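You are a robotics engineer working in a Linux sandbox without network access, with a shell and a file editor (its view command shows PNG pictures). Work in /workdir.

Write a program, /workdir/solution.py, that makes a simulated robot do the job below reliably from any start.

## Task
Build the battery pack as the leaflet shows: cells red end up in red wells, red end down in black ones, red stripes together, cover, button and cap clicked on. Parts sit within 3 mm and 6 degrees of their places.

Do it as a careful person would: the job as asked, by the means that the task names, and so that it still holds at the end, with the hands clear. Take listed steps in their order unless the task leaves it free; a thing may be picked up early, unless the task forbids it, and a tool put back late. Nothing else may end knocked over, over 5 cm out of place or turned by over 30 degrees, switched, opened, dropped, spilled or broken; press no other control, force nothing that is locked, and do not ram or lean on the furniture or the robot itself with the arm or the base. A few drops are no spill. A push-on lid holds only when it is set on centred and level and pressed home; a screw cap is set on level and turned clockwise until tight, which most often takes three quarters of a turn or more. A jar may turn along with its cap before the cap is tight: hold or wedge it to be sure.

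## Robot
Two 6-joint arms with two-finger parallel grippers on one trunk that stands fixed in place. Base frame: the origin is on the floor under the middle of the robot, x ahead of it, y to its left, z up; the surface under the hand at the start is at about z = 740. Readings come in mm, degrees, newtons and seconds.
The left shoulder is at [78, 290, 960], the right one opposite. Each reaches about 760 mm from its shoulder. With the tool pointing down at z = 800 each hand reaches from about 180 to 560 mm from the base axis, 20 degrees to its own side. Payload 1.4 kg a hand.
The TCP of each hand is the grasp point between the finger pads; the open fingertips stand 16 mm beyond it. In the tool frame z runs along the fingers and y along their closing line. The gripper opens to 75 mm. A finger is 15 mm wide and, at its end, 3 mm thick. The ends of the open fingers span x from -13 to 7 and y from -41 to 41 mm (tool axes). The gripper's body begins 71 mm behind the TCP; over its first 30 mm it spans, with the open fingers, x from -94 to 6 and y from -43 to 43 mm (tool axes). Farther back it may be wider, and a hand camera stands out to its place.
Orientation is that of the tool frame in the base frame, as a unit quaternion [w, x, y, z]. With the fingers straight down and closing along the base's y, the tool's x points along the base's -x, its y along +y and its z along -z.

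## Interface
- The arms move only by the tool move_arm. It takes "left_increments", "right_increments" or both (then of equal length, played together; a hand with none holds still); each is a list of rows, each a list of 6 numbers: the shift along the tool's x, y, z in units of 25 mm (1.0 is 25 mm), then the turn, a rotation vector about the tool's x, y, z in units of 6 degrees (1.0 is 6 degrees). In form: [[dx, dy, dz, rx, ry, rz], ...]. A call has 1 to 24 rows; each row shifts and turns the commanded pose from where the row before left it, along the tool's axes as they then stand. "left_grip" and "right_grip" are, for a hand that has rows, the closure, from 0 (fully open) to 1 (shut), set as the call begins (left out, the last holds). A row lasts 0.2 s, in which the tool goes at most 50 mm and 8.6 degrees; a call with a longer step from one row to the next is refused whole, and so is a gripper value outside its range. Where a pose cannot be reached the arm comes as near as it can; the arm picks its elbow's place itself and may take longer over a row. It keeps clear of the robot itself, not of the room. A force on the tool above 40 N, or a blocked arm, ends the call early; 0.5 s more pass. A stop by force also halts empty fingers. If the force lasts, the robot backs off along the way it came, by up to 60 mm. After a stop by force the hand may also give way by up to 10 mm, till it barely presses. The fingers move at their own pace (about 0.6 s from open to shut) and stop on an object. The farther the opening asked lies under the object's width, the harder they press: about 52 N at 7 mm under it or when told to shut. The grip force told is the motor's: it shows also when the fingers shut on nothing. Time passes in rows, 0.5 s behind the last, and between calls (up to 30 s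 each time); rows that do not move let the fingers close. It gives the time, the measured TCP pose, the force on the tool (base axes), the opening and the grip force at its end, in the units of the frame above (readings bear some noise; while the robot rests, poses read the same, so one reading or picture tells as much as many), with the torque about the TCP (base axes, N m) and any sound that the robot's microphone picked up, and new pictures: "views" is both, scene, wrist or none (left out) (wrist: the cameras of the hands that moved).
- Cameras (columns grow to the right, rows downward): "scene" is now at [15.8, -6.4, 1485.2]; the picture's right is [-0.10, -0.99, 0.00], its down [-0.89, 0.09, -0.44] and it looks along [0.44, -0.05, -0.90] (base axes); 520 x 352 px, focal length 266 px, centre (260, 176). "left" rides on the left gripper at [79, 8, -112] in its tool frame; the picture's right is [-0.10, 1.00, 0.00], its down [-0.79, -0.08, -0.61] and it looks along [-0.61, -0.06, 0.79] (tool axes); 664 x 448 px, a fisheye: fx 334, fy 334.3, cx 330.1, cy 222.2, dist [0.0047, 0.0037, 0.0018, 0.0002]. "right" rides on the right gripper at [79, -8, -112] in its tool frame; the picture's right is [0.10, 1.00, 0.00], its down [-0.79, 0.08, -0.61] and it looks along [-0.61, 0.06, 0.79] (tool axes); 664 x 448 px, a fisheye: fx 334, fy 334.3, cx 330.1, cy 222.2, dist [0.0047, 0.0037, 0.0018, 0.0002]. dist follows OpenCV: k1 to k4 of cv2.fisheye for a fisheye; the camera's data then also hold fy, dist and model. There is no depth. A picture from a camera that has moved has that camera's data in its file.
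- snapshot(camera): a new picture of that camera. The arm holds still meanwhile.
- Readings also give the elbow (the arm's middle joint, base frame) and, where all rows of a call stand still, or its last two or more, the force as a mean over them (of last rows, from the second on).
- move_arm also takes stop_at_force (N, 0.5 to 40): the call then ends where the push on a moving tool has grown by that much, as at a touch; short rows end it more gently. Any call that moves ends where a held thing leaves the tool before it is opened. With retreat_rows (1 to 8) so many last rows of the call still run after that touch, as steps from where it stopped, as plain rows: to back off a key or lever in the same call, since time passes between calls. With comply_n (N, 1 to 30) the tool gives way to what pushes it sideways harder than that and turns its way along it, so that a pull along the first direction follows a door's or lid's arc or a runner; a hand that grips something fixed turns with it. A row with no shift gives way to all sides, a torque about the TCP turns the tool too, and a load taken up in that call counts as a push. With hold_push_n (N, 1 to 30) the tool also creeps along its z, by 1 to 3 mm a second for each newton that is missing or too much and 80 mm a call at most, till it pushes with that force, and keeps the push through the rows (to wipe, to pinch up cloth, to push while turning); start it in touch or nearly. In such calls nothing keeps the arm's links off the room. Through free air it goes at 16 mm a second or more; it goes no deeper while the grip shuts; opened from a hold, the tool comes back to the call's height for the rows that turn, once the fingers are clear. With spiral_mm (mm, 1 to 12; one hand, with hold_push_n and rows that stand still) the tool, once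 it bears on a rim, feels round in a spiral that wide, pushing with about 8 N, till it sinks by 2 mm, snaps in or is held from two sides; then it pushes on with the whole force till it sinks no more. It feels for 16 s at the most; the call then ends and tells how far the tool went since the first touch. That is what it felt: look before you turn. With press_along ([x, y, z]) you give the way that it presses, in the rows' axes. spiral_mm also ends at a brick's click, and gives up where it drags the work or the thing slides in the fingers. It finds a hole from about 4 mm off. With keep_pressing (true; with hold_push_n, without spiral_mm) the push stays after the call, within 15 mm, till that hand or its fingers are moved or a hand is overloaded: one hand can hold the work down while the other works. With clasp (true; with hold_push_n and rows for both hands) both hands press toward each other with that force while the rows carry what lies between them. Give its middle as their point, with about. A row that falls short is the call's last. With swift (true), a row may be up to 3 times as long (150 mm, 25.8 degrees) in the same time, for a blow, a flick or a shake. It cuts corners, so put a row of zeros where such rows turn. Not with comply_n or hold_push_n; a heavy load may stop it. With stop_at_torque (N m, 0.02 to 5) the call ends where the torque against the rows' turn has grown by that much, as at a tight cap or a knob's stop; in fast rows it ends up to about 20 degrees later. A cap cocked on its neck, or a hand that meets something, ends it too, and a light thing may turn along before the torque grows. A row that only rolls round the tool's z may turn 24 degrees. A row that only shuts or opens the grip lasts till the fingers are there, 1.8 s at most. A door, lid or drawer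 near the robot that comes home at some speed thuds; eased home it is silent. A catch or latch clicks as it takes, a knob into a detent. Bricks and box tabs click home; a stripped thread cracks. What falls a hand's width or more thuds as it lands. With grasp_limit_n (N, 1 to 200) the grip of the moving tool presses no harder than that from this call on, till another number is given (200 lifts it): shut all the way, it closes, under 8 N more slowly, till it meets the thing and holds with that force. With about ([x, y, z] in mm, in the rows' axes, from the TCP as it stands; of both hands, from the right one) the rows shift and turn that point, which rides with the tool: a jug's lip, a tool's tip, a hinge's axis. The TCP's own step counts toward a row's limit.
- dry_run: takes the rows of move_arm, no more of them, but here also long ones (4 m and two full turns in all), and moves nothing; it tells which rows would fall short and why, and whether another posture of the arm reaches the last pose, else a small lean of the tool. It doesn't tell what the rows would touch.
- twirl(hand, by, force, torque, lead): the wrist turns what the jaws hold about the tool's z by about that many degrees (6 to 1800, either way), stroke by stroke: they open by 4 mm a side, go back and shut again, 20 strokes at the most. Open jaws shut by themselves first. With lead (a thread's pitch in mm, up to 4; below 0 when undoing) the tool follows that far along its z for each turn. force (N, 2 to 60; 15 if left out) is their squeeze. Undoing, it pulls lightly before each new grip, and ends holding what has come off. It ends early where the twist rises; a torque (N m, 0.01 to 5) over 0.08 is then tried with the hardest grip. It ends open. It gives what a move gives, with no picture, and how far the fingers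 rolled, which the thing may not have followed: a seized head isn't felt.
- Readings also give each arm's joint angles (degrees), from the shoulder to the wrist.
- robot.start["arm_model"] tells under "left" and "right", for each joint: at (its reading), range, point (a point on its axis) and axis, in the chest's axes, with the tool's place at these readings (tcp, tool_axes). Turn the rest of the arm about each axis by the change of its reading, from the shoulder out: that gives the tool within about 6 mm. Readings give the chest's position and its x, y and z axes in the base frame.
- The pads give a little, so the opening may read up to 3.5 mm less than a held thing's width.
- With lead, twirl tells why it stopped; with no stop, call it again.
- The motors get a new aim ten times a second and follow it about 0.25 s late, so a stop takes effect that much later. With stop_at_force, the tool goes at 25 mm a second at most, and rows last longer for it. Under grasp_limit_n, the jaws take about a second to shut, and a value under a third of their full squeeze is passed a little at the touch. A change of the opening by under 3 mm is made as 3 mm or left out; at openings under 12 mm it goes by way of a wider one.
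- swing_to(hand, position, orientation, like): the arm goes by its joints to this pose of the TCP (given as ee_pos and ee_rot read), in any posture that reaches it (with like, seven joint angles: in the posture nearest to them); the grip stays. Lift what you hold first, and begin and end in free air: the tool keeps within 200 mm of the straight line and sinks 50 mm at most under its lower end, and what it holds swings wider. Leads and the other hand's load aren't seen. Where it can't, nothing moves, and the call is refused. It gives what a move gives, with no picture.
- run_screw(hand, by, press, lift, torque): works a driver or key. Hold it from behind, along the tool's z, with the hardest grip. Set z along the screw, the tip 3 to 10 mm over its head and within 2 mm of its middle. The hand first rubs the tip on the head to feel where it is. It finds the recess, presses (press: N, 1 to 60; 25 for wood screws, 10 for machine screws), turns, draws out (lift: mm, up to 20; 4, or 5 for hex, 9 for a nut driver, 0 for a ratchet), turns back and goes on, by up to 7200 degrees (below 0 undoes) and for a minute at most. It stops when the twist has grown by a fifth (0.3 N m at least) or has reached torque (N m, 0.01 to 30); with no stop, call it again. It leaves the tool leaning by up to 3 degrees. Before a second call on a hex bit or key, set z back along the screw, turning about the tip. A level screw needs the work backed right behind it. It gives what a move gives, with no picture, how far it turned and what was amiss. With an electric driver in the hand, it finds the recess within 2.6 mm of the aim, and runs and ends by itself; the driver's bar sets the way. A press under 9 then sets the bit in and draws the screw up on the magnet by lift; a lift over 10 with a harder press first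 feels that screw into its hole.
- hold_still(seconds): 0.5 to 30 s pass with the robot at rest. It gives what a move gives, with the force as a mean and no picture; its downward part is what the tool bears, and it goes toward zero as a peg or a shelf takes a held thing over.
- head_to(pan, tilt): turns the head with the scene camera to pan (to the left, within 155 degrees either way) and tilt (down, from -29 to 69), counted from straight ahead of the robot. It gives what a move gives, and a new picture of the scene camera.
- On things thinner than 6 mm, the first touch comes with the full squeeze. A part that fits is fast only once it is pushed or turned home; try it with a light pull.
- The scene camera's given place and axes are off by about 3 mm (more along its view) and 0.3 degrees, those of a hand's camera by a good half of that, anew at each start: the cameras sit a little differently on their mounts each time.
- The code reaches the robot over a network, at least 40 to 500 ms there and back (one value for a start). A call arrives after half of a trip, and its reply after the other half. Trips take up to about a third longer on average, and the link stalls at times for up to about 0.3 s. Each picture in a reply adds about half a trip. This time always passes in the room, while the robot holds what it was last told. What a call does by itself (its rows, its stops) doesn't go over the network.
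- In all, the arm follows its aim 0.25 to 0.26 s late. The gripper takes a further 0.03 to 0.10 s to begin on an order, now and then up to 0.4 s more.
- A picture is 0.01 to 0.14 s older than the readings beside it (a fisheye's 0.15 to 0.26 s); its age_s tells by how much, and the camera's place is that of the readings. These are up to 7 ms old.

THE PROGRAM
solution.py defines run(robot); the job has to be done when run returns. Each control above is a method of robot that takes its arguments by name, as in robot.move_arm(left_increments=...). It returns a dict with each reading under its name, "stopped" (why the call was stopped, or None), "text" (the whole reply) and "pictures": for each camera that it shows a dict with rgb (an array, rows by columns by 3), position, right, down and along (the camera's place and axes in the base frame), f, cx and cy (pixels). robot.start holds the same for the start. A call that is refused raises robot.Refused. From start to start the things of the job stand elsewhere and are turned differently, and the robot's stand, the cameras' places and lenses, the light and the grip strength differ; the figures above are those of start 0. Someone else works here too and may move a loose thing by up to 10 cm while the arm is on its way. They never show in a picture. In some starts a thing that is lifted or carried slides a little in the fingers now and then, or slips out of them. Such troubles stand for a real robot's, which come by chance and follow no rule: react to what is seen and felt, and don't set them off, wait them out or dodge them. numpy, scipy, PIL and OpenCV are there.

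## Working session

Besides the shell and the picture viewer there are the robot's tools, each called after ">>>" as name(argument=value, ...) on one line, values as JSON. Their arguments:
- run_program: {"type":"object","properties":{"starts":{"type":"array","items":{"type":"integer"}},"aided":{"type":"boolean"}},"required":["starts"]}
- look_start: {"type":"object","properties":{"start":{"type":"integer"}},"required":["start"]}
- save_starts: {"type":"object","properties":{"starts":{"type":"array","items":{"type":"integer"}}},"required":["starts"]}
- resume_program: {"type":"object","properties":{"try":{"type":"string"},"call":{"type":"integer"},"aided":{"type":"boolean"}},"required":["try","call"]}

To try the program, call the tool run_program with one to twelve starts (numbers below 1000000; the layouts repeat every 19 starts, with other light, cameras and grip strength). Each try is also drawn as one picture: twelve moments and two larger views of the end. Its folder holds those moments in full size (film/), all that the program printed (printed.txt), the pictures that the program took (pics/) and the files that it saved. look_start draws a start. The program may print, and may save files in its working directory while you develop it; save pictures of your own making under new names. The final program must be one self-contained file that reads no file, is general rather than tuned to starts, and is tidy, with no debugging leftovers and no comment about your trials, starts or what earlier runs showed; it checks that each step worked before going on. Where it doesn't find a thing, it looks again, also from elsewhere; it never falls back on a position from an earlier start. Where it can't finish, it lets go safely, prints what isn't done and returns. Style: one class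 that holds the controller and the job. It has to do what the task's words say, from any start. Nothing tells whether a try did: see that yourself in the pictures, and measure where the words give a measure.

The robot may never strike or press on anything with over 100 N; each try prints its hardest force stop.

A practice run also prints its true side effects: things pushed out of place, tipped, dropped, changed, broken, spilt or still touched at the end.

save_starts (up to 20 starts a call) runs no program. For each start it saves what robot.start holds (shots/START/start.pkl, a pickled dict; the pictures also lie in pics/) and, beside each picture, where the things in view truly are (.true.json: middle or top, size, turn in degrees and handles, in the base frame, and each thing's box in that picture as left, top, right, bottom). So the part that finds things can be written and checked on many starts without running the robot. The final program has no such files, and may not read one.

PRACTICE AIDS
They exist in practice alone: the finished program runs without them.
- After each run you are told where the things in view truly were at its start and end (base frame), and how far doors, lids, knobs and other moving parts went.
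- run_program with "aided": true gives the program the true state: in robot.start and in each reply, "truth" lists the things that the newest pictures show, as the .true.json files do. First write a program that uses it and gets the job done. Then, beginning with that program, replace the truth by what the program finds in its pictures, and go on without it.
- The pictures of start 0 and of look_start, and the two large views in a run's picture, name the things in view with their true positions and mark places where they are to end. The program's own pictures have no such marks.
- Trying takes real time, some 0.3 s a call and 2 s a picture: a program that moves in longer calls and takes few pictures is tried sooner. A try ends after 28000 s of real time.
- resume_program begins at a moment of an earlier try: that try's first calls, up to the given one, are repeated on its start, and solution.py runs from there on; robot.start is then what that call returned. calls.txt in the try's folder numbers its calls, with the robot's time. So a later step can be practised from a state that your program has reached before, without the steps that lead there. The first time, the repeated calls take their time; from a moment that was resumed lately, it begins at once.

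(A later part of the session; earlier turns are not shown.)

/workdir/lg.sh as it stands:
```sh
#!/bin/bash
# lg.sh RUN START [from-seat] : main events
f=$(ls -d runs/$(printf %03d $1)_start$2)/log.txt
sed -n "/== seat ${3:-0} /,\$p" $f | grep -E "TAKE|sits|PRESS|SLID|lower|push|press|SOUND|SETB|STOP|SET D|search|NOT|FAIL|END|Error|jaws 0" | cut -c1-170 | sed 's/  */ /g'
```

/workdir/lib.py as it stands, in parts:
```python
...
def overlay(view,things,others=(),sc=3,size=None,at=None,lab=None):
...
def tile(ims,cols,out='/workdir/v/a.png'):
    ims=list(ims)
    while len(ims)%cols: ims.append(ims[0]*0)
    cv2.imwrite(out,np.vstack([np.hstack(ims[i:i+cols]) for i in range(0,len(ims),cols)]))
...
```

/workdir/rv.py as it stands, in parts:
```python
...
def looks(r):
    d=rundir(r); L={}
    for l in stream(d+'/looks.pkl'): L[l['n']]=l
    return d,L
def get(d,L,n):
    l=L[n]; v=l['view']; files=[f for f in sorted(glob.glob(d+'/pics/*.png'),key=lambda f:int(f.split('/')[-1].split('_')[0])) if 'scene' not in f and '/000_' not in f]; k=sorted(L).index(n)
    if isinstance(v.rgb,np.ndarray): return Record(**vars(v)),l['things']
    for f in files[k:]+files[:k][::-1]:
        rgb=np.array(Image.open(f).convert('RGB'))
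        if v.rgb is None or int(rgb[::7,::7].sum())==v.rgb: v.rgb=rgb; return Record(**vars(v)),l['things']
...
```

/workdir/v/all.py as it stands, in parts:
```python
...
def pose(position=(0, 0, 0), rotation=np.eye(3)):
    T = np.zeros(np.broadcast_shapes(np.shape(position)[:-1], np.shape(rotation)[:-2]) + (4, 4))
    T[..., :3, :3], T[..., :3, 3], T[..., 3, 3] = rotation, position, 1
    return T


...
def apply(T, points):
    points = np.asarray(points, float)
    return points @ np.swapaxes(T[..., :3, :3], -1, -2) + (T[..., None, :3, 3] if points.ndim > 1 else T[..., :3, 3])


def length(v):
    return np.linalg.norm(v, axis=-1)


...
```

>>> run_program(starts=[19,20,23,24,26,29,30,31,34,35,36,37], aided=true)

```text
start 19: the program ran to its end; ended at 738 s after 287 calls; force stops 0; side effects: none; picture: runs/017_start19/film.png
truly, at the start (base frame, mm): cell cradle middle [415.0, 82.0, 764.0], turned -69.0 degrees; lithium cell middle [243.0, 83.0, 784.0], turned -112.0 degrees; lithium cell middle [338.0, 84.0, 784.0], turned -90.0 degrees; lithium cell middle [284.0, 134.0, 784.0], turned -90.0 degrees; lithium cell middle [338.0, 134.0, 784.0], turned -90.0 degrees; lithium cell middle [284.0, 184.0, 784.0], turned -90.0 degrees; lithium cell middle [338.0, 184.0, 784.0], turned -90.0 degrees; lithium cell middle [284.0, 234.0, 784.0], turned -90.0 degrees; lithium cell middle [392.0, 232.0, 784.0], turned 177.0 degrees; lithium cell middle [279.0, 322.0, 784.0], turned -103.0 degrees; lithium cell middle [338.0, 284.0, 784.0], turned -90.0 degrees; contact carrier middle [368.0, -423.0, 767.0], turned 94.0 degrees; narrow bus bar middle [454.0, -124.0, 759.0], turned -172.0 degrees; wide bus bar middle [529.0, -396.0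, 747.0], turned -144.0 degrees; wide bus bar middle [359.0, -297.0, 759.0], turned -54.0 degrees; circuit board middle [271.0, -221.0, 770.0], turned -90.0 degrees
truly, at the end (base frame, mm): cell cradle middle [386.0, -57.0, 767.0], turned -90.0 degrees; lithium cell middle [396.0, -100.0, 789.0], turned -134.0 degrees; lithium cell middle [396.0, -78.0, 789.0], turned -57.0 degrees; lithium cell middle [396.0, -35.0, 789.0], turned -71.0 degrees; lithium cell middle [375.0, -100.0, 789.0], turned -144.0 degrees; lithium cell middle [375.0, -57.0, 789.0], turned -106.0 degrees; lithium cell middle [396.0, -14.0, 789.0], turned -168.0 degrees; lithium cell middle [375.0, -35.0, 789.0], turned -103.0 degrees; lithium cell middle [396.0, -57.0, 789.0], turned 90.0 degrees; lithium cell middle [375.0, -14.0, 789.0], turned -125.0 degrees; lithium cell middle [375.0, -78.0, 789.0], turned -124.0 degrees; contact carrier middle [386.0, -57.0, 828.0], turned -89.0 degrees; narrow bus bar middle [385.0, -14.0, 831.0], turned -90.0 degrees; wide bus bar middle [386.0, -45.0, 831.0], turned 91.0 degrees; circuit board middle [386.0, -57.0, 847.0], turned -90.0 degrees; pack cover middle [386.0, -56.0, 811.0], turned -90.0 degrees
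END with 19

start 20: the program ran to its end; ended at 152 s after 41 calls; force stops 0; side effects: none; picture: runs/017_start20/film.png
truly, at the start (base frame, mm): cell cradle middle [189.0, 378.0, 759.0], turned 90.0 degrees; lithium cell middle [188.0, 138.0, 772.0], turned -107.0 degrees; lithium cell middle [338.0, 184.0, 784.0], turned -90.0 degrees; lithium cell middle [284.0, 234.0, 784.0], turned -90.0 degrees; lithium cell middle [338.0, 234.0, 784.0], turned -90.0 degrees; lithium cell middle [284.0, 284.0, 784.0], turned -90.0 degrees; lithium cell middle [418.0, 289.0, 784.0], turned 145.0 degrees; lithium cell middle [284.0, 334.0, 784.0], turned -90.0 degrees; lithium cell middle [338.0, 334.0, 784.0], turned -90.0 degrees; lithium cell middle [284.0, 429.0, 784.0], turned -139.0 degrees; lithium cell middle [338.0, 384.0, 784.0], turned -90.0 degrees; contact carrier middle [466.0, -209.0, 767.0], turned 18.0 degrees; narrow bus bar middle [344.0, -338.0, 759.0], turned -168.0 degrees; wide bus bar middle [331.0, -273.0, 759.0], turned -1.0 degrees; wide bus bar middle [338.0, -185.0, 759.0], turned 31.0 degrees; circuit board middle [271.0, -121.0, 770.0], turned -90.0 degrees
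truly, at the end (base frame, mm): cell cradle middle [173.0, 324.0, 752.0], turned 90.0 degrees; lithium cell middle [188.0, 138.0, 772.0], turned -107.0 degrees; lithium cell middle [338.0, 184.0, 784.0], turned -90.0 degrees; lithium cell middle [284.0, 234.0, 784.0], turned -90.0 degrees; lithium cell middle [338.0, 234.0, 784.0], turned -90.0 degrees; lithium cell middle [284.0, 284.0, 784.0], turned -90.0 degrees; lithium cell middle [418.0, 289.0, 784.0], turned 145.0 degrees; lithium cell middle [284.0, 334.0, 784.0], turned -90.0 degrees; lithium cell middle [338.0, 334.0, 784.0], turned -90.0 degrees; lithium cell middle [284.0, 429.0, 784.0], turned -139.0 degrees; lithium cell middle [338.0, 384.0, 784.0], turned -90.0 degrees; contact carrier middle [466.0, -209.0, 767.0], turned 18.0 degrees; narrow bus bar middle [344.0, -338.0, 759.0], turned -168.0 degrees; wide bus bar middle [331.0, -273.0, 759.0], turned -1.0 degrees; wide bus bar middle [338.0, -185.0, 759.0], turned 31.0 degrees; circuit board middle [271.0, -121.0, 770.0], turned -90.0 degrees
Stopped: the cradle could not be put in its place. Not in place: cradle, cell, cell, cell, cell, cell, cell, cell, cell, cell, cell, contact carrier, narrow bus bar, wide bus bar, wide bus bar, circuit board, cover, button, cap
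END with 0

start 23: the program ran to its end; ended at 661 s after 254 calls; force stops 0; side effects: none; picture: runs/017_start23/film.png
truly, at the start (base frame, mm): cell cradle middle [464.0, -22.0, 764.0], turned -77.0 degrees; lithium cell middle [284.0, 84.0, 784.0], turned -90.0 degrees; lithium cell middle [338.0, 84.0, 784.0], turned -90.0 degrees; lithium cell middle [284.0, 134.0, 784.0], turned -90.0 degrees; lithium cell middle [366.0, 129.0, 784.0], turned -63.0 degrees; lithium cell middle [284.0, 184.0, 784.0], turned -90.0 degrees; lithium cell middle [338.0, 184.0, 784.0], turned -90.0 degrees; lithium cell middle [284.0, 234.0, 784.0], turned -90.0 degrees; lithium cell middle [422.0, 231.0, 784.0], turned -28.0 degrees; lithium cell middle [288.0, 370.0, 772.0], turned 131.0 degrees; lithium cell middle [338.0, 284.0, 784.0], turned -90.0 degrees; contact carrier middle [354.0, -439.0, 767.0], turned -88.0 degrees; narrow bus bar middle [533.0, -295.0, 747.0], turned 91.0 degrees; wide bus bar middle [291.0, -120.0, 759.0], turned -159.0 degrees; wide bus bar middle [465.0, -184.0, 759.0], turned -91.0 degrees; circuit board middle [271.0, -221.0, 770.0], turned -90.0 degrees
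truly, at the end (base frame, mm): cell cradle middle [386.0, -56.0, 767.0], turned -90.0 degrees; lithium cell middle [397.0, -99.0, 789.0], turned -115.0 degrees; lithium cell middle [397.0, -78.0, 789.0], turned -58.0 degrees; lithium cell middle [375.0, -78.0, 789.0], turned -92.0 degrees; lithium cell middle [375.0, -99.0, 789.0], turned -98.0 degrees; lithium cell middle [375.0, -56.0, 789.0], turned -107.0 degrees; lithium cell middle [396.0, -13.0, 789.0], turned -157.0 degrees; lithium cell middle [375.0, -35.0, 789.0], turned -86.0 degrees; lithium cell middle [397.0, -56.0, 789.0], turned -107.0 degrees; lithium cell middle [375.0, -13.0, 789.0], turned 44.0 degrees; lithium cell middle [396.0, -35.0, 789.0], turned -175.0 degrees; contact carrier middle [386.0, -56.0, 828.0], turned -90.0 degrees; wide bus bar middle [386.0, -87.0, 831.0], turned -89.0 degrees; wide bus bar middle [386.0, -46.0, 831.0], turned 90.0 degrees; circuit board middle [385.0, -56.0, 847.0], turned -90.0 degrees; pack cover middle [386.0, -56.0, 811.0], turned -90.0 degrees
END with 19

start 24: the program ran to its end; ended at 1702 s after 597 calls; force stops 0; side effects: none; picture: runs/017_start24/film.png
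truly, at the start (base frame, mm): cell cradle middle [552.0, 181.0, 764.0], turned 119.0 degrees; lithium cell middle [384.0, 184.0, 784.0], turned -90.0 degrees; lithium cell middle [438.0, 184.0, 784.0], turned -90.0 degrees; lithium cell middle [384.0, 234.0, 784.0], turned -90.0 degrees; lithium cell middle [470.0, 231.0, 784.0], turned -98.0 degrees; lithium cell middle [335.0, 274.0, 784.0], turned 59.0 degrees; lithium cell middle [438.0, 284.0, 784.0], turned -90.0 degrees; lithium cell middle [384.0, 334.0, 784.0], turned -90.0 degrees; lithium cell middle [438.0, 334.0, 784.0], turned -90.0 degrees; lithium cell middle [360.0, 432.0, 784.0], turned 14.0 degrees; lithium cell middle [438.0, 384.0, 784.0], turned -90.0 degrees; contact carrier middle [486.0, -125.0, 767.0], turned 23.0 degrees; narrow bus bar middle [337.0, -352.0, 759.0], turned -115.0 degrees; wide bus bar middle [333.0, -236.0, 759.0], turned -88.0 degrees; wide bus bar middle [331.0, -294.0, 759.0], turned -52.0 degrees; circuit board middle [371.0, -121.0, 770.0], turned -90.0 degrees
truly, at the end (base frame, mm): circuit board middle [485.0, 45.0, 847.0], turned -89.0 degrees; pack cover middle [486.0, 45.0, 811.0], turned -90.0 degrees; latch button middle [486.0, 2.0, 856.0], turned -89.0 degrees; terminal cap middle [454.0, -263.0, 758.0], turned 17.0 degrees
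Stopped: the button could not be put in its place. Not in place: button, cap
END with 17

start 26: the program ran to its end; ended at 765 s after 284 calls; force stops 0; side effects: none; picture: runs/017_start26/film.png
truly, at the start (base frame, mm): cell cradle middle [265.0, 31.0, 764.0], turned 108.0 degrees; lithium cell middle [334.0, 134.0, 784.0], turned -90.0 degrees; lithium cell middle [388.0, 134.0, 784.0], turned -90.0 degrees; lithium cell middle [334.0, 184.0, 784.0], turned -90.0 degrees; lithium cell middle [388.0, 184.0, 784.0], turned -90.0 degrees; lithium cell middle [237.0, 209.0, 772.0], turned -177.0 degrees; lithium cell middle [416.0, 220.0, 784.0], turned -30.0 degrees; lithium cell middle [334.0, 284.0, 784.0], turned -90.0 degrees; lithium cell middle [449.0, 287.0, 784.0], turned 162.0 degrees; lithium cell middle [346.0, 436.0, 749.0], turned 180.0 degrees; lithium cell middle [388.0, 334.0, 784.0], turned -90.0 degrees; contact carrier middle [504.0, -149.0, 767.0], turned 83.0 degrees; narrow bus bar middle [444.0, -107.0, 759.0], turned -178.0 degrees; wide bus bar middle [414.0, -196.0, 759.0], turned -90.0 degrees; wide bus bar middle [431.0, -285.0, 759.0], turned 86.0 degrees; circuit board middle [321.0, -171.0, 770.0], turned -90.0 degrees
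truly, at the end (base frame, mm): cell cradle middle [437.0, -6.0, 767.0], turned 90.0 degrees; lithium cell middle [448.0, 37.0, 789.0], turned -149.0 degrees; lithium cell middle [426.0, 37.0, 789.0], turned -12.0 degrees; contact carrier middle [437.0, -6.0, 828.0], turned -90.0 degrees; narrow bus bar middle [437.0, 37.0, 831.0], turned -90.0 degrees; circuit board middle [437.0, -6.0, 847.0], turned -90.0 degrees; pack cover middle [436.0, -6.0, 811.0], turned -90.0 degrees; latch button middle [437.0, -48.0, 857.0], turned -89.0 degrees; terminal cap middle [436.0, 5.0, 855.0], turned 0.0 degrees
END with 19

start 29: the program ran to its end; ended at 860 s after 271 calls; force stops 0; side effects: none; picture: runs/017_start29/film.png
truly, at the start (base frame, mm): cell cradle middle [450.0, 338.0, 764.0], turned -15.0 degrees; lithium cell middle [246.0, 221.0, 784.0], turned 151.0 degrees; lithium cell middle [338.0, 234.0, 784.0], turned -90.0 degrees; lithium cell middle [284.0, 284.0, 784.0], turned -90.0 degrees; lithium cell middle [338.0, 284.0, 784.0], turned -90.0 degrees; lithium cell middle [284.0, 334.0, 784.0], turned -90.0 degrees; lithium cell middle [338.0, 334.0, 784.0], turned -90.0 degrees; lithium cell middle [284.0, 384.0, 784.0], turned -90.0 degrees; lithium cell middle [338.0, 384.0, 784.0], turned -90.0 degrees; lithium cell middle [250.0, 466.0, 784.0], turned -95.0 degrees; lithium cell middle [338.0, 434.0, 784.0], turned -90.0 degrees; contact carrier middle [530.0, -202.0, 761.0], turned -102.0 degrees; narrow bus bar middle [362.0, -245.0, 759.0], turned -89.0 degrees; wide bus bar middle [300.0, -242.0, 759.0], turned 95.0 degrees; wide bus bar middle [509.0, -34.0, 755.0], turned -177.0 degrees; circuit board middle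 [271.0, -71.0, 770.0], turned -90.0 degrees
truly, at the end (base frame, mm): circuit board middle [386.0, 95.0, 847.0], turned -90.0 degrees; pack cover middle [386.0, 94.0, 811.0], turned -90.0 degrees; latch button middle [386.0, 52.0, 857.0], turned -90.0 degrees; terminal cap middle [386.0, 105.0, 855.0], turned -90.0 degrees; battery parts board middle [356.0, 94.0, 755.0], turned -90.0 degrees; teal t-shirt middle [514.0, -452.0, 784.0], its own corners (two of the hem, then the upper outer ends) [[522.0, -546.0, 743.0], [495.0, -441.0, 742.0], [642.0, -533.0, 752.0], [454.0, -521.0, 741.0]], the middle of its top edge [545.0, -342.0, 744.0], 12% lying open; pack bottom shell middle [386.0, 94.0, 759.0], turned -90.0 degrees
END with 19

start 30: the program ran to its end; ended at 827 s after 291 calls; force stops 0; side effects: none; picture: runs/017_start30/film.png
truly, at the start (base frame, mm): cell cradle middle [508.0, 112.0, 764.0], turned -89.0 degrees; lithium cell middle [257.0, 44.0, 749.0], turned 87.0 degrees; lithium cell middle [438.0, 84.0, 784.0], turned -90.0 degrees; lithium cell middle [384.0, 134.0, 784.0], turned -90.0 degrees; lithium cell middle [438.0, 134.0, 784.0], turned -90.0 degrees; lithium cell middle [384.0, 184.0, 784.0], turned -90.0 degrees; lithium cell middle [438.0, 184.0, 784.0], turned -90.0 degrees; lithium cell middle [384.0, 234.0, 784.0], turned -90.0 degrees; lithium cell middle [496.0, 248.0, 784.0], turned -132.0 degrees; lithium cell middle [412.0, 329.0, 784.0], turned 100.0 degrees; lithium cell middle [438.0, 284.0, 784.0], turned -90.0 degrees; contact carrier middle [580.0, -155.0, 767.0], turned -113.0 degrees; narrow bus bar middle [441.0, -250.0, 759.0], turned 15.0 degrees; wide bus bar middle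 [357.0, -459.0, 758.0], turned 147.0 degrees; wide bus bar middle [475.0, -157.0, 759.0], turned 78.0 degrees; circuit board middle [371.0, -221.0, 770.0], turned -90.0 degrees
truly, at the end (base frame, mm): cell cradle middle [486.0, -56.0, 767.0], turned -90.0 degrees; lithium cell middle [475.0, -13.0, 789.0], turned -103.0 degrees; lithium cell middle [497.0, -35.0, 789.0], turned -57.0 degrees; lithium cell middle [496.0, -78.0, 789.0], turned -67.0 degrees; lithium cell middle [496.0, -99.0, 789.0], turned -113.0 degrees; lithium cell middle [497.0, -13.0, 789.0], turned -70.0 degrees; lithium cell middle [475.0, -56.0, 789.0], turned -115.0 degrees; lithium cell middle [475.0, -34.0, 789.0], turned -125.0 degrees; lithium cell middle [475.0, -99.0, 789.0], turned -154.0 degrees; lithium cell middle [497.0, -56.0, 789.0], turned 14.0 degrees; lithium cell middle [475.0, -78.0, 789.0], turned -138.0 degrees; narrow bus bar middle [486.0, -14.0, 831.0], turned 90.0 degrees; wide bus bar middle [486.0, -46.0, 831.0], turned -90.0 degrees; wide bus bar middle [485.0, -88.0, 831.0], turned 91.0 degrees; circuit board middle [485.0, -56.0, 847.0], turned -91.0 degrees; pack cover middle [486.0, -56.0, 811.0], turned -90.0 degrees
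END with 19

start 31: the program ran to its end; ended at 780 s after 294 calls; force stops 0; side effects: none; picture: runs/017_start31/film.png
truly, at the start (base frame, mm): cell cradle middle [205.0, 415.0, 763.0], turned 119.0 degrees; lithium cell middle [284.0, 234.0, 784.0], turned -90.0 degrees; lithium cell middle [338.0, 234.0, 784.0], turned -90.0 degrees; lithium cell middle [284.0, 284.0, 784.0], turned -90.0 degrees; lithium cell middle [394.0, 278.0, 784.0], turned 29.0 degrees; lithium cell middle [284.0, 334.0, 784.0], turned -90.0 degrees; lithium cell middle [385.0, 330.0, 784.0], turned -174.0 degrees; lithium cell middle [284.0, 384.0, 784.0], turned -90.0 degrees; lithium cell middle [433.0, 393.0, 784.0], turned -1.0 degrees; lithium cell middle [315.0, 511.0, 772.0], turned 148.0 degrees; lithium cell middle [338.0, 434.0, 784.0], turned -90.0 degrees; contact carrier middle [456.0, -51.0, 767.0], turned 51.0 degrees; narrow bus bar middle [377.0, -289.0, 759.0], turned 156.0 degrees; wide bus bar middle [324.0, 25.0, 759.0], turned 175.0 degrees; wide bus bar middle [344.0, -234.0, 759.0], turned -5.0 degrees; circuit board middle [271.0, -71.0, 770.0], turned -90.0 degrees
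truly, at the end (base frame, mm): pack cover middle [386.0, 94.0, 811.0], turned -89.0 degrees; latch button middle [387.0, 52.0, 858.0], turned -90.0 degrees; terminal cap middle [386.0, 105.0, 855.0], turned -91.0 degrees; battery parts board middle [356.0, 94.0, 755.0], turned -90.0 degrees; teal t-shirt middle [513.0, -452.0, 784.0], its own corners (two of the hem, then the upper outer ends) [[521.0, -546.0, 743.0], [494.0, -442.0, 742.0], [642.0, -533.0, 752.0], [454.0, -521.0, 741.0]], the middle of its top edge [545.0, -342.0, 744.0], 12% lying open; pack bottom shell middle [386.0, 94.0, 759.0], turned -90.0 degrees
END with 19

start 34: the program ran to its end; ended at 813 s after 296 calls; force stops 0; side effects: none; picture: runs/017_start34/film.png
truly, at the start (base frame, mm): cell cradle middle [480.0, 259.0, 764.0], turned 168.0 degrees; lithium cell middle [296.0, 238.0, 784.0], turned 125.0 degrees; lithium cell middle [388.0, 234.0, 784.0], turned -90.0 degrees; lithium cell middle [334.0, 284.0, 784.0], turned -90.0 degrees; lithium cell middle [388.0, 284.0, 784.0], turned -90.0 degrees; lithium cell middle [334.0, 334.0, 784.0], turned -90.0 degrees; lithium cell middle [438.0, 343.0, 784.0], turned 89.0 degrees; lithium cell middle [334.0, 384.0, 784.0], turned -90.0 degrees; lithium cell middle [511.0, 375.0, 784.0], turned -163.0 degrees; lithium cell middle [285.0, 512.0, 772.0], turned -122.0 degrees; lithium cell middle [388.0, 434.0, 784.0], turned -90.0 degrees; contact carrier middle [467.0, -19.0, 767.0], turned 171.0 degrees; narrow bus bar middle [422.0, -228.0, 759.0], turned 49.0 degrees; wide bus bar middle [522.0, -141.0, 759.0], turned 100.0 degrees; wide bus bar middle [421.0, -283.0, 759.0], turned 104.0 degrees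; circuit board middle [321.0, -71.0, 770.0], turned -90.0 degrees
truly, at the end (base frame, mm): circuit board middle [435.0, 95.0, 847.0], turned -90.0 degrees; pack cover middle [436.0, 94.0, 811.0], turned -90.0 degrees; latch button middle [436.0, 52.0, 857.0], turned -90.0 degrees; terminal cap middle [435.0, 105.0, 855.0], turned 90.0 degrees; battery parts board middle [406.0, 94.0, 755.0], turned -90.0 degrees; teal t-shirt middle [563.0, -452.0, 784.0], its own corners (two of the hem, then the upper outer ends) [[571.0, -546.0, 743.0], [544.0, -442.0, 742.0], [692.0, -533.0, 752.0], [504.0, -521.0, 741.0]], the middle of its top edge [595.0, -342.0, 744.0], 12% lying open; pack bottom shell middle [436.0, 94.0, 759.0], turned -90.0 degrees
END with 19

start 35: the program ran to its end; ended at 1164 s after 395 calls; force stops 0; side effects: none; picture: runs/017_start35/film.png
truly, at the start (base frame, mm): cell cradle middle [501.0, 334.0, 764.0], turned -90.0 degrees; lithium cell middle [334.0, 284.0, 784.0], turned -90.0 degrees; lithium cell middle [388.0, 284.0, 784.0], turned -90.0 degrees; lithium cell middle [334.0, 334.0, 784.0], turned -90.0 degrees; lithium cell middle [421.0, 341.0, 784.0], turned -116.0 degrees; lithium cell middle [274.0, 367.0, 784.0], turned 161.0 degrees; lithium cell middle [388.0, 384.0, 784.0], turned -90.0 degrees; lithium cell middle [334.0, 434.0, 784.0], turned -90.0 degrees; lithium cell middle [388.0, 434.0, 784.0], turned -90.0 degrees; lithium cell middle [363.0, 555.0, 772.0], turned -107.0 degrees; lithium cell middle [388.0, 484.0, 784.0], turned -90.0 degrees; contact carrier middle [501.0, -21.0, 767.0], turned -90.0 degrees; narrow bus bar middle [538.0, 80.0, 759.0], turned 70.0 degrees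; wide bus bar middle [291.0, -273.0, 754.0], turned 53.0 degrees; wide bus bar middle [399.0, -223.0, 759.0], turned -116.0 degrees; circuit board middle [321.0, -21.0, 770.0], turned -90.0 degrees
truly, at the end (base frame, mm): pack cover middle [436.0, 145.0, 811.0], turned -91.0 degrees; latch button middle [435.0, 103.0, 857.0], turned -91.0 degrees; terminal cap middle [436.0, 156.0, 855.0], turned 179.0 degrees; battery parts board middle [406.0, 144.0, 755.0], turned -90.0 degrees; pack bottom shell middle [436.0, 145.0, 759.0], turned -90.0 degrees; teal t-shirt middle [564.0, -402.0, 783.0], its own corners (two of the hem, then the upper outer ends) [[572.0, -496.0, 743.0], [544.0, -391.0, 742.0], [693.0, -482.0, 752.0], [504.0, -471.0, 741.0]], the middle of its top edge [595.0, -292.0, 744.0], 12% lying open
END with 19

start 36: the program ran to its end; ended at 804 s after 277 calls; force stops 0; side effects: none; picture: runs/017_start36/film.png
truly, at the start (base frame, mm): cell cradle middle [490.0, 204.0, 764.0], turned -93.0 degrees; lithium cell middle [334.0, 84.0, 784.0], turned -90.0 degrees; lithium cell middle [388.0, 84.0, 784.0], turned -90.0 degrees; lithium cell middle [334.0, 134.0, 784.0], turned -90.0 degrees; lithium cell middle [388.0, 134.0, 784.0], turned -90.0 degrees; lithium cell middle [301.0, 171.0, 784.0], turned -83.0 degrees; lithium cell middle [388.0, 184.0, 784.0], turned -90.0 degrees; lithium cell middle [334.0, 234.0, 784.0], turned -90.0 degrees; lithium cell middle [388.0, 234.0, 784.0], turned -90.0 degrees; lithium cell middle [296.0, 288.0, 784.0], turned -78.0 degrees; lithium cell middle [388.0, 284.0, 784.0], turned -90.0 degrees; contact carrier middle [539.0, -136.0, 767.0], turned -75.0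 degrees; narrow bus bar middle [478.0, -255.0, 759.0], turned -155.0 degrees; wide bus bar middle [474.0, -313.0, 759.0], turned 29.0 degrees; wide bus bar middle [356.0, -359.0, 759.0], turned -131.0 degrees; circuit board middle [321.0, -221.0, 770.0], turned -90.0 degrees
truly, at the end (base frame, mm): cell cradle middle [435.0, -57.0, 767.0], turned -90.0 degrees; lithium cell middle [447.0, -100.0, 789.0], turned -124.0 degrees; lithium cell middle [446.0, -35.0, 789.0], turned -64.0 degrees; lithium cell middle [425.0, -100.0, 789.0], turned -121.0 degrees; lithium cell middle [425.0, -57.0, 789.0], turned -105.0 degrees; lithium cell middle [446.0, -14.0, 789.0], turned -157.0 degrees; lithium cell middle [425.0, -35.0, 789.0], turned -122.0 degrees; lithium cell middle [446.0, -57.0, 789.0], turned -171.0 degrees; lithium cell middle [425.0, -14.0, 789.0], turned -145.0 degrees; lithium cell middle [425.0, -78.0, 789.0], turned -134.0 degrees; contact carrier middle [435.0, -57.0, 828.0], turned -90.0 degrees; narrow bus bar middle [435.0, -14.0, 831.0], turned -91.0 degrees; wide bus bar middle [435.0, -46.0, 831.0], turned 90.0 degrees; wide bus bar middle [435.0, -89.0, 831.0], turned -89.0 degrees; circuit board middle [436.0, -57.0, 847.0], turned -90.0 degrees; pack cover middle [436.0, -56.0, 811.0], turned -90.0 degrees
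END with 19

start 37: the program ran to its end; ended at 799 s after 298 calls; force stops 0; side effects: none; picture: runs/017_start37/film.png
truly, at the start (base frame, mm): cell cradle middle [517.0, 361.0, 764.0], turned 8.0 degrees; lithium cell middle [334.0, 284.0, 784.0], turned -90.0 degrees; lithium cell middle [388.0, 284.0, 784.0], turned -90.0 degrees; lithium cell middle [334.0, 334.0, 784.0], turned -90.0 degrees; lithium cell middle [388.0, 334.0, 784.0], turned -90.0 degrees; lithium cell middle [267.0, 362.0, 784.0], turned -125.0 degrees; lithium cell middle [388.0, 384.0, 784.0], turned -90.0 degrees; lithium cell middle [334.0, 434.0, 784.0], turned -90.0 degrees; lithium cell middle [388.0, 434.0, 784.0], turned -90.0 degrees; lithium cell middle [320.0, 598.0, 749.0], turned 0.0 degrees; lithium cell middle [388.0, 484.0, 784.0], turned -90.0 degrees; contact carrier middle [472.0, -21.0, 767.0], turned -54.0 degrees; narrow bus bar middle [378.0, -74.0, 759.0], turned 170.0 degrees; wide bus bar middle [406.0, -157.0, 759.0], turned -40.0 degrees; wide bus bar middle [355.0, -284.0, 747.0], turned -97.0 degrees; circuit board middle [321.0, -21.0, 770.0], turned -90.0 degrees
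truly, at the end (base frame, mm): pack cover middle [436.0, 145.0, 811.0], turned -90.0 degrees; latch button middle [435.0, 103.0, 857.0], turned 90.0 degrees; terminal cap middle [436.0, 156.0, 855.0], turned -180.0 degrees; battery parts board middle [406.0, 144.0, 755.0], turned -90.0 degrees; pack bottom shell middle [436.0, 145.0, 759.0], turned -90.0 degrees; teal t-shirt middle [564.0, -402.0, 784.0], its own corners (two of the hem, then the upper outer ends) [[572.0, -496.0, 743.0], [545.0, -391.0, 742.0], [692.0, -482.0, 752.0], [504.0, -471.0, 741.0]], the middle of its top edge [595.0, -292.0, 744.0], 12% lying open
END with 19
```

```bash
cd /workdir; sed -n '/== seat 0/,$p' runs/017_start20/log.txt | cut -c1-150 | head -50; ./lg.sh 17 24 17 | head -60
```

```text
19 50s == seat 0 cradle
19 50s TAKE cradle left grasp 42 w 49.7 skew 0 seats True cost 14.3 [-334.5 -193.4   -6.3]
21 86s   look l 0.93/450 jump [-1.6 -1.   0.9] 
21 86s   refit CRADLE 0.00/0/nan [0. 0. 0. 0. 0. 0.] NOT SHOWN
22 88s   glide miss [-0.2 -0.3  0.7] F [-1  0  0]
22 88s   look l 0.93/297 jump [-0.3  0.1 -0.5] 
22 88s   refit CRADLE 0.00/0/nan [0. 0. 0. 0. 0. 0.] NOT SHOWN
23 90s   glide miss [-1.6  0.5 -0.7] F [1 0 2]
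24 91s   jaws 0.0 -> 0.0, 44 N
25 92s   jaws 60.7 -> 60.2, 0 N
26 94s   glide miss [-0.8 -0.3  1.5] F [ 0  0 -2]
26 94s SETBACK the jaws missed the cradle
27 98s   look l 0.85/830 jump [0.1 0.6 0.5] 
28 101s   look l 0.92/269 jump [0.3 0.2 1.3] 
28 101s search: missing [] cpu 1
28 101s TAKE cradle left grasp 43 w 49.7 skew 0 seats True cost 10.4 [-306.  -208.9  -11.8]
29 107s   look l 0.91/317 jump [-1.5 -0.7 -0.5] 
29 107s   refit CRADLE 0.00/0/nan [0. 0. 0. 0. 0. 0.] NOT SHOWN
30 108s   glide miss [-1.8  0.3 -0.3] F [1 1 1]
30 108s   look l 0.94/246 jump [ 0.1 -0.2 -0.1] 
30 108s   refit CRADLE 0.00/0/nan [0. 0. 0. 0. 0. 0.] NOT SHOWN
31 110s   glide miss [-1.6 -0.5  4.4] F [ 0  1 11]
32 111s   jaws 0.0 -> 0.0, 44 N
33 112s   jaws 60.7 -> 60.5, 0 N
34 114s   glide miss [0.1 0.8 0.4] F [ 1 -1 -1]
34 114s SETBACK the jaws missed the cradle
35 117s   look l 0.82/821 jump [ 0.5  1.  -0.2] 
36 121s   look l 0.92/207 jump [-0.  -0.4  0.6] 
36 121s search: missing [] cpu 2
36 121s TAKE cradle right grasp 116 w 24.6 skew 0 seats False cost 21.7 [ 145.3 -141.2   30.3]
38 132s   look r 0.94/263 jump [-4.1 -0.2  0.1] 
38 132s   refit CRADLE 0.23/194/0.17 [-1.  -1.1 -0.1 -0.1 -0.1  2.1] NOT SHOWN
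38 132s SETBACK the cradle is not where it was
39 137s   look r 0.89/511 jump [-0.3  0.3  0.1] 
40 140s   look r 0.90/615 jump [-0.5 -0.2  0.1] 
40 140s search: missing [] cpu 1
40 140s SETBACK no cradle can be taken
40 140s SETBACK no cradle can be taken
40 140s SETBACK no cradle can be taken
40 140s SETBACK no cradle can be taken
40 140s SETBACK no cradle can be taken
40 140s SETBACK no cradle can be taken
40 140s SETBACK no cradle can be taken
40 140s SETBACK no cradle can be taken
40 140s SETBACK no cradle can be taken
40 140s SETBACK the cradle could not be put in its place
41 152s END with 0 parts, cpu 55
291 843s TAKE button right grasp 35 w 16.1 skew 0 seats True cost 6.2 [434. 77.9 -11.8]
296 857s jaws 0.0 -> 14.8, 57 N
297 859s look r 0.95/57 jump [-0.7 -2.2 -0.6] held 0.32 [-0.7 -0. 0.1 0. 0. -0. ] SLID
300 869s lower False height 5.4 off [-1. 2.1]
301 875s push 4 N moved [ 2.4 -1.7 0.4 0.5 0.1 -0.2] F [1 2 2]
304 880s lower False height 5.4 off [-1.1 3.3]
305 887s push 4 N moved [-0.5 2.8 0.4 1. 0.8 0.5] F [-1 0 2]
308 892s lower False height 5.6 off [-1. 6.1]
309 898s push 4 N moved [-1.7 0.5 -0.1 -0.2 0.7 0. ] F [ 0 -1 3]
312 904s lower False height 4.7 off [-0.7 -0.4]
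313 910s push 4 N moved [-2. -1. -3.4 0.1 1.9 0. ] F [-2 -1 1]
314 912s look r 0.76/258 jump [ 0. 1.1 -0.2] held 0.48 [-2.6 0.1 -0.8 -0.2 -6.2 0.3] SLID
314 912s lower True height 2.1 off [-0.6 -0.1]
315 915s push 15 N moved [ 0.6 -0.9 -0.5 0.1 0.1 -0.1] F [-4 -2 2]
316 918s push 24 N moved [-0.9 1.1 0.1 0.1 0. 0.1] F [-2 -2 2]
317 922s push 30 N moved [-1. 0.8 -0. -0.1 -0.1 -0.1] F [-4 -3 2]
320 926s sits True [-1. 0.5 0.4 1.1 -1.4 -1. ] pack [nan nan nan nan nan nan nan nan nan nan nan nan nan nan nan nan nan 98.]
320 926s PRESS ON
324 942s push 15 N moved [-2.7 0.9 -1.2 0.5 0.5 -0. ] F [ 3 -1 1]
325 945s push 24 N moved [-1.3 0.2 -0.7 0.1 -0. 0.3] F [1 1 2]
326 948s push 30 N moved [ 0. -0.4 -0.3 0.4 -0.2 0.2] F [-4 2 3]
327 950s SETBACK the button did not click
327 950s TAKE button left grasp 16 w 16.1 skew 0 seats True cost 5.5 [40.6 -0.3 97.7]
331 958s jaws 0.0 -> 14.8, 56 N
336 971s lower False height 5.2 off [2.4 0.1]
337 977s push 4 N moved [-1.3 2.4 -0.8 0.6 0.8 0.2] F [1 0 1]
340 982s look l 0.79/286 jump [-0.2 0.5 0.3] held 0.68 [ 2.1 -0.4 0.1 1.3 1.5 2.2] SLID
340 982s lower False height 5.6 off [ 0.9 -0.3]
341 988s push 4 N moved [-2.4 0.9 -0.2 0.7 1. 2.3] F [0 1 1]
345 997s lower False height 5.5 off [0.8 2.7]
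346 1003s push 4 N moved [-5.5 2.8 -0.1 0.9 1.1 -0.1] F [0 1 3]
349 1009s lower False height 5.0 off [ 0.2 -0.3]
350 1015s push 4 N moved [-1.8 0.3 -2.9 0.3 0.6 -0.3] F [-5 5 -1]
351 1017s look l 0.80/311 jump [-0.5 -1.3 -0.2] held 0.62 [ 1.9 -0.4 -1.7 0.6 11.8 3.6] SLID
351 1017s lower True height 2.4 off [ 0.1 -0.7]
352 1020s push 15 N moved [-0.2 0.8 -1.2 -0.1 0.3 -0.1] F [-2 1 1]
353 1023s push 24 N moved [-0.1 -0.2 0.5 -0.1 -0.1 0.1] F [ 5 -5 1]
354 1026s push 30 N moved [-1.2 -2.2 0. 0. 0.1 -0.1] F [ 1 -1 0]
357 1031s sits True [ 0.5 0.3 -1.3 0.5 -0. 1.5] pack [nan nan nan nan nan nan nan nan nan nan nan nan nan nan nan nan nan 96.]
357 1031s PRESS ON
361 1046s push 15 N moved [-0.1 -0.2 0.1 -0. -0.1 -0.1] F [0 0 2]
362 1049s push 24 N moved [ 0.4 -0.6 0.1 0.1 0.2 -0.1] F [1 1 4]
363 1052s push 30 N moved [-0.2 0.9 0.3 -0.2 0.2 -0.2] F [2 1 2]
364 1054s SETBACK the button did not click
364 1054s TAKE button left grasp 25 w 16.1 skew 0 seats True cost 6.7 [41.7 0.6 95.9]
369 1068s jaws 0.0 -> 14.8, 57 N
373 1078s lower False height 5.2 off [1.5 0.7]
374 1084s push 4 N moved [-1.8 1.6 -4.3 0.7 1. -0. ] F [-1 0 1]
375 1086s lower True height -0.8 off [-0.4 0.5]
376 1089s push 15 N moved [-0. 1. -0.4 0.1 0.1 0. ] F [-1 0 0]
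377 1092s push 24 N moved [-0.4 0.4 -0.4 0.2 0.2 0.1] F [-3 4 -1]
378 1095s push 30 N moved [-0.3 -0.7 0.4 0.1 0.2 -0.1] F [-4 3 -2]
381 1100s sits True [-0.2 0.5 -0.8 0.5 -0.1 0.1] pack [nan nan nan nan nan nan nan nan nan nan nan nan nan nan nan nan nan 98.]
381 1100s PRESS ON
385 1115s push 15 N moved [ 0.8 -1.2 -0.1 -0.3 0.3 -0. ] F [-5 -3 2]
386 1118s push 24 N moved [-0.7 0.6 0.8 0.1 -0.1 0.2] F [5 4 2]
387 1121s push 30 N moved [-0.3 -0.5 -0.3 -0. -0.2 -0. ] F [-3 -2 0]
388 1123s SETBACK the button did not click
388 1123s TAKE button left grasp 16 w 16.1 skew 0 seats True cost 6.3 [41.8 -0.2 96.4]
393 1137s jaws 0.0 -> 14.8, 57 N
```

```bash
cd /workdir; for s in 19 23 24 26 29 30 31 34 35 36 37; do echo "=== $s"; ./lg.sh 17 $s 0 | grep -E "SETB|STOP|FAIL|PRESS ON|sits False" | cut -c1-130 | head -12; done
```

```text
=== 19
109 304s sits False [-2.5 -0.9 -0.2 -1.6 4.3 1.5] pack [nan 96. 85. 90. 92. 93. 89.]
109 304s SETBACK the cell does not sit in its place
114 314s STOPPED move_arm stopped in row 5 (right hand): the held thing left the tool; the commanded pose is now the measured one 
115 315s SETBACK the cell slipped out
=== 23
=== 24
217 628s SETBACK no wide bus bar can be taken
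273 793s sits False [-1. -2.6 2.4 -0.5 0.7 -0.1] pack [nan nan nan nan nan nan nan nan nan nan nan nan nan nan nan nan 82.]
273 793s SETBACK the cover does not sit in its place
320 926s PRESS ON
327 950s SETBACK the button did not click
357 1031s PRESS ON
364 1054s SETBACK the button did not click
381 1100s PRESS ON
388 1123s SETBACK the button did not click
406 1173s PRESS ON
412 1191s SETBACK the button did not click
429 1234s PRESS ON
=== 26
251 681s PRESS ON
=== 29
235 748s PRESS ON
=== 30
254 725s PRESS ON
273 777s PRESS ON
=== 31
21 88s SETBACK the cradle is not where it was
28 104s SETBACK the jaws missed the cradle
253 673s PRESS ON
287 759s PRESS ON
=== 34
163 454s STOPPED move_arm stopped in row 8 (left hand): the held thing left the tool; the commanded pose is now the measured one |
164 455s SETBACK the contact carrier slipped out
266 732s SETBACK the button is not where it was
=== 35
104 310s STOPPED move_arm stopped in row 6 (left hand): the held thing left the tool; the commanded pose is now the measured one |
105 311s SETBACK the cell slipped out
232 638s TRAVEL FAILED right
232 638s SETBACK the arm did not get there
244 672s STOPPED move_arm stopped in row 6 (left hand): the held thing left the tool; the commanded pose is now the measured one |
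256 708s SETBACK the wide bus bar is not in the fingers
321 898s SETBACK the cover slipped out
322 902s STOPPED move_arm stopped in row 15 (left hand): the arm was blocked; the commanded pose is now the measured one | 'clock:
325 910s STOPPED move_arm stopped in row 10 (left hand): the held thing left the tool; the commanded pose is now the measured one 
352 1039s SETBACK the jaws missed the button
375 1104s SETBACK the jaws missed the cap
=== 36
=== 37
```

```bash
cd /workdir; ./lg.sh 17 24 16 | head -22; grep -E "refit BUTTON" runs/017_start24/log.txt | head -3; SC=5 W=420 H=360 Z=45 C=4 python3 rv.py 17_24 293r 294r 297r 319r 328r 356r 380r 405r; cp v/a.png v/b.png; grep -E "TAKE button" -A3 runs/017_start26/log.txt | cut -c1-100;  grep -E "TAKE button" -A3 runs/017_start29/log.txt | cut -c1-100; grep -E "TAKE button" -A3 runs/016_start18/log.txt | head -3 | cut -c1-100
```

```text
243 700s TAKE cover right grasp 96 w 34.5 skew 0 seats False cost 14.0 [225.4 66.6 28.6]
248 718s jaws 0.0 -> 33.7, 56 N
249 720s SET DOWN [ -42.1 -117.1 0. ] [0. 0. 1.]
255 736s TAKE cover left grasp 21 w 57 skew 0 seats True cost 3.4 [ -41.9 -115.1 0.5]
260 751s jaws 0.0 -> 56.2, 57 N
263 762s refit TRAY 0.00/0/nan [0. 0. 0. 0. 0. 0.] NOT SHOWN
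264 765s refit TRAY 0.00/0/nan [0. 0. 0. 0. 0. 0.] NOT SHOWN
269 782s lower True height 2.1 off [ 1.9 -0.1]
272 787s refit TRAY 0.00/0/nan [0. 0. 0. 0. 0. 0.] NOT SHOWN
273 793s refit TRAY 0.00/0/nan [0. 0. 0. 0. 0. 0.] NOT SHOWN
273 793s sits False [-1. -2.6 2.4 -0.5 0.7 -0.1] pack [nan nan nan nan nan nan nan nan nan nan nan nan nan nan nan nan 82.]
273 793s SETBACK the cover does not sit in its place
273 793s TAKE cover left grasp 2 w 57 skew 0 seats True cost 3.5 [ 0.4 -0.9 17.6]
277 804s jaws 0.0 -> 56.6, 56 N
279 810s refit TRAY 0.00/0/nan [0. 0. 0. 0. 0. 0.] NOT SHOWN
280 812s refit TRAY 0.00/0/nan [0. 0. 0. 0. 0. 0.] NOT SHOWN
285 828s lower True height 1.7 off [ 1.5 -0.4]
286 832s push 15 N moved [-0.2 1.2 -0.2 -0.1 0.1 0.1] F [-4 2 1]
287 835s push 24 N moved [-1.1 -1.6 -0.2 0. -0. 0. ] F [-4 2 0]
288 838s SOUND snap
288 838s push 30 N moved [ 1.1 1.1 -0.9 0.3 0.1 0. ] F [-5 2 -3]
291 843s TAKE button right grasp 35 w 16.1 skew 0 seats True cost 6.2 [434. 77.9 -11.8]
293 851s   refit BUTTON 0.85/133/0.99 [ 0.4  0.2  0.1  0.1 -0.7  0.8] 
294 854s   refit BUTTON 0.68/119/0.80 [-0.5  0.   0.3  0.1  0.1  0.2] 
320 926s   refit BUTTON 0.75/126/0.95 [-0.9  0.2  0.4  1.1 -1.4 -0.9] 
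256 695s TAKE button right grasp 18 w 16.1 skew 0 seats True cost 2.7 [368.2 -10.5  -0.2]
257 699s   look r 0.92/213 jump [ 0.5  0.2 -0.4] 
257 699s   refit BUTTON 0.73/132/1.00 [ 1.2 -0.1 -0.5  0.3 -0.5  1.3] 
258 702s   glide miss [-1.1  0.3  0.2] F [-1  0  0]
241 769s TAKE button left grasp 18 w 16.1 skew 0 seats True cost 2.8 [ 273.  -141.1   -0. ]
242 772s   look l 0.94/112 jump [-0.6 -0.8 -0.3] 
242 772s   refit BUTTON 0.59/122/0.99 [-0.  -0.6  0.2 -1.1 -0.1  0.1] 
243 775s   glide miss [ 1.8 -1.6  2.5] F [-1  1  0]
261 766s TAKE button right grasp 2 w 23.9 skew 0 seats True cost 4.5 [428.  -33.7 -11.6]
263 774s   look r 0.90/114 jump [-0.5 -1.3  0.1] 
263 774s   refit BUTTON 0.93/140/0.86 [ 0.1  0.8 -0.1  0.  -0.5 -0.1] Traceback (most recent call last):
  File "/workdir/rv.py", line 26, in <module>
    n=int(a.rstrip('r')); v,things=get(d,L,n); hand=v.blockers[:3]; held=v.blockers[3:]; v.blockers=hand
                                   ~~~^^^^^^^
  File "/workdir/rv.py", line 18, in get
    l=L[n]; v=l['view']; files=[f for f in sorted(glob.glob(d+'/pics/*.png'),key=lambda f:int(f.split('/')[-1].split('_')[0])) if 'scene' not in f and '/000_' not in f]; k=sorted(L).index(n)
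      ~^^^
KeyError: 319
```

View /workdir/v/b.png

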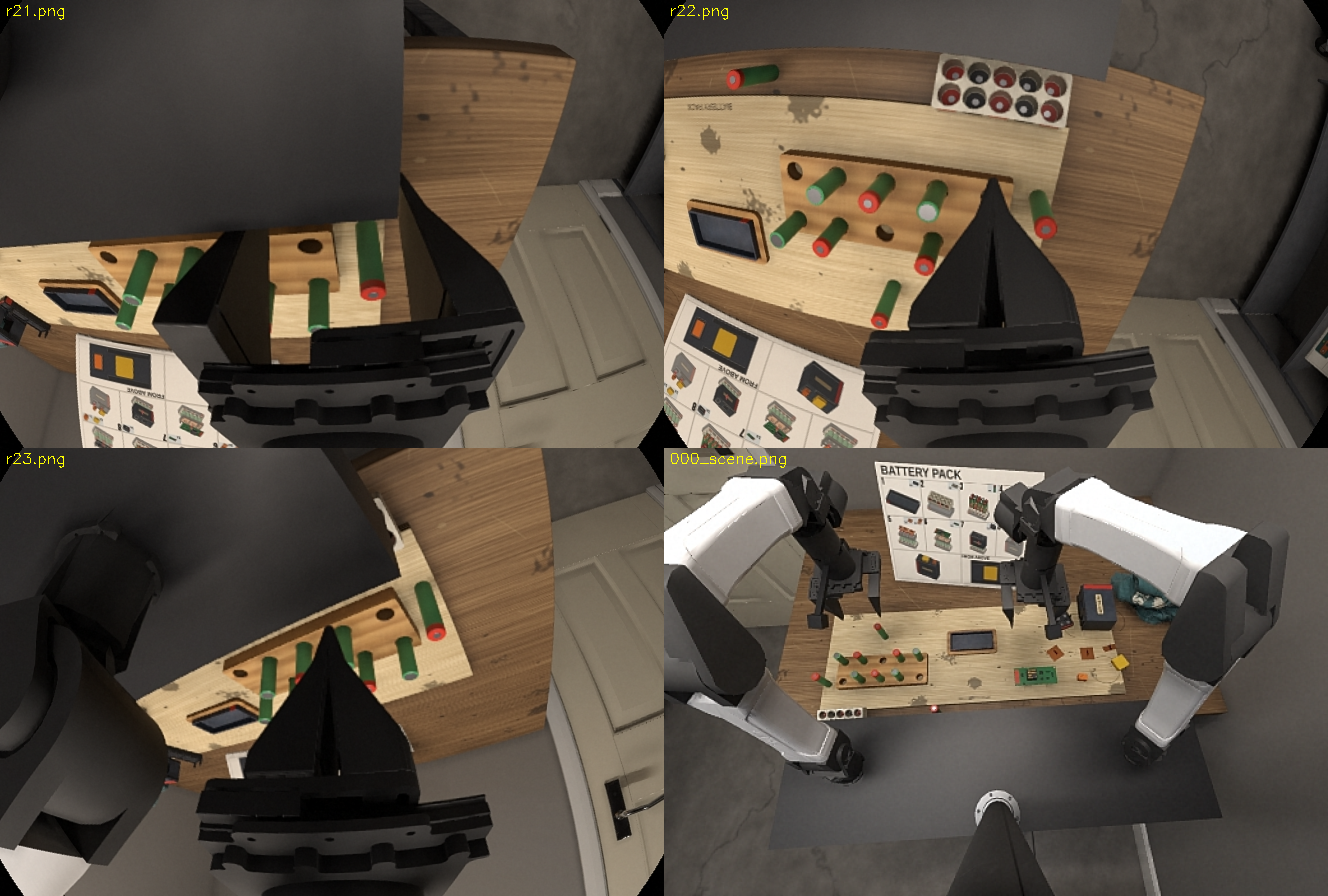

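```bash
cd /workdir; cat > crops.py <<'E'
# crops.py MODEL scale size RUN:n ... : raw crops round a part
from rv import *
ims=[]; cache={}
for a in sys.argv[4:]:
    r,n=a.split(':'); d,L=cache.setdefault(r,None) or looks(r); cache[r]=(d,L)
    n=min(L,key=lambda k:abs(k-int(n))); v,things=get(d,L,n); M=globals()[sys.argv[1]]
    c=[t for t in v.blockers[3:]+things if t.model is M]
    if not c: continue
    t=min(c,key=lambda t:length(t.pose[:3,3]-v.pose[:3,3])); s=int(sys.argv[3])
    ims.append(overlay(v,[],[],sc=float(sys.argv[2]),size=(s,s),at=apply(t.pose,M.middle),lab='%s:%d'%(r,n)))
tile(ims,min(len(ims),int(os.environ.get('C',5))))
E
sed -i '1a import os' crops.py; python3 crops.py BUTTON 4.5 300 17_24:293 17_24:294 17_24:320 17_24:328 17_24:357 17_26:257 17_26:258 17_29:242 17_29:243 16_18:263 17_37:270 17_36:255 17_23:235 17_19:265 17_30:262; python3 - <<'E'
from rv import *
d,L=looks('17_24')
for n in (293,320,357):
    print([t for t in L[n]['truth'] if 'button' in str(t)] if not isinstance(L[n]['truth'],dict) else {k:[t for t in v if 'button' in str(t)] for k,v in L[n]['truth'].items()})
E
```

```text
[]
[]
[]
```

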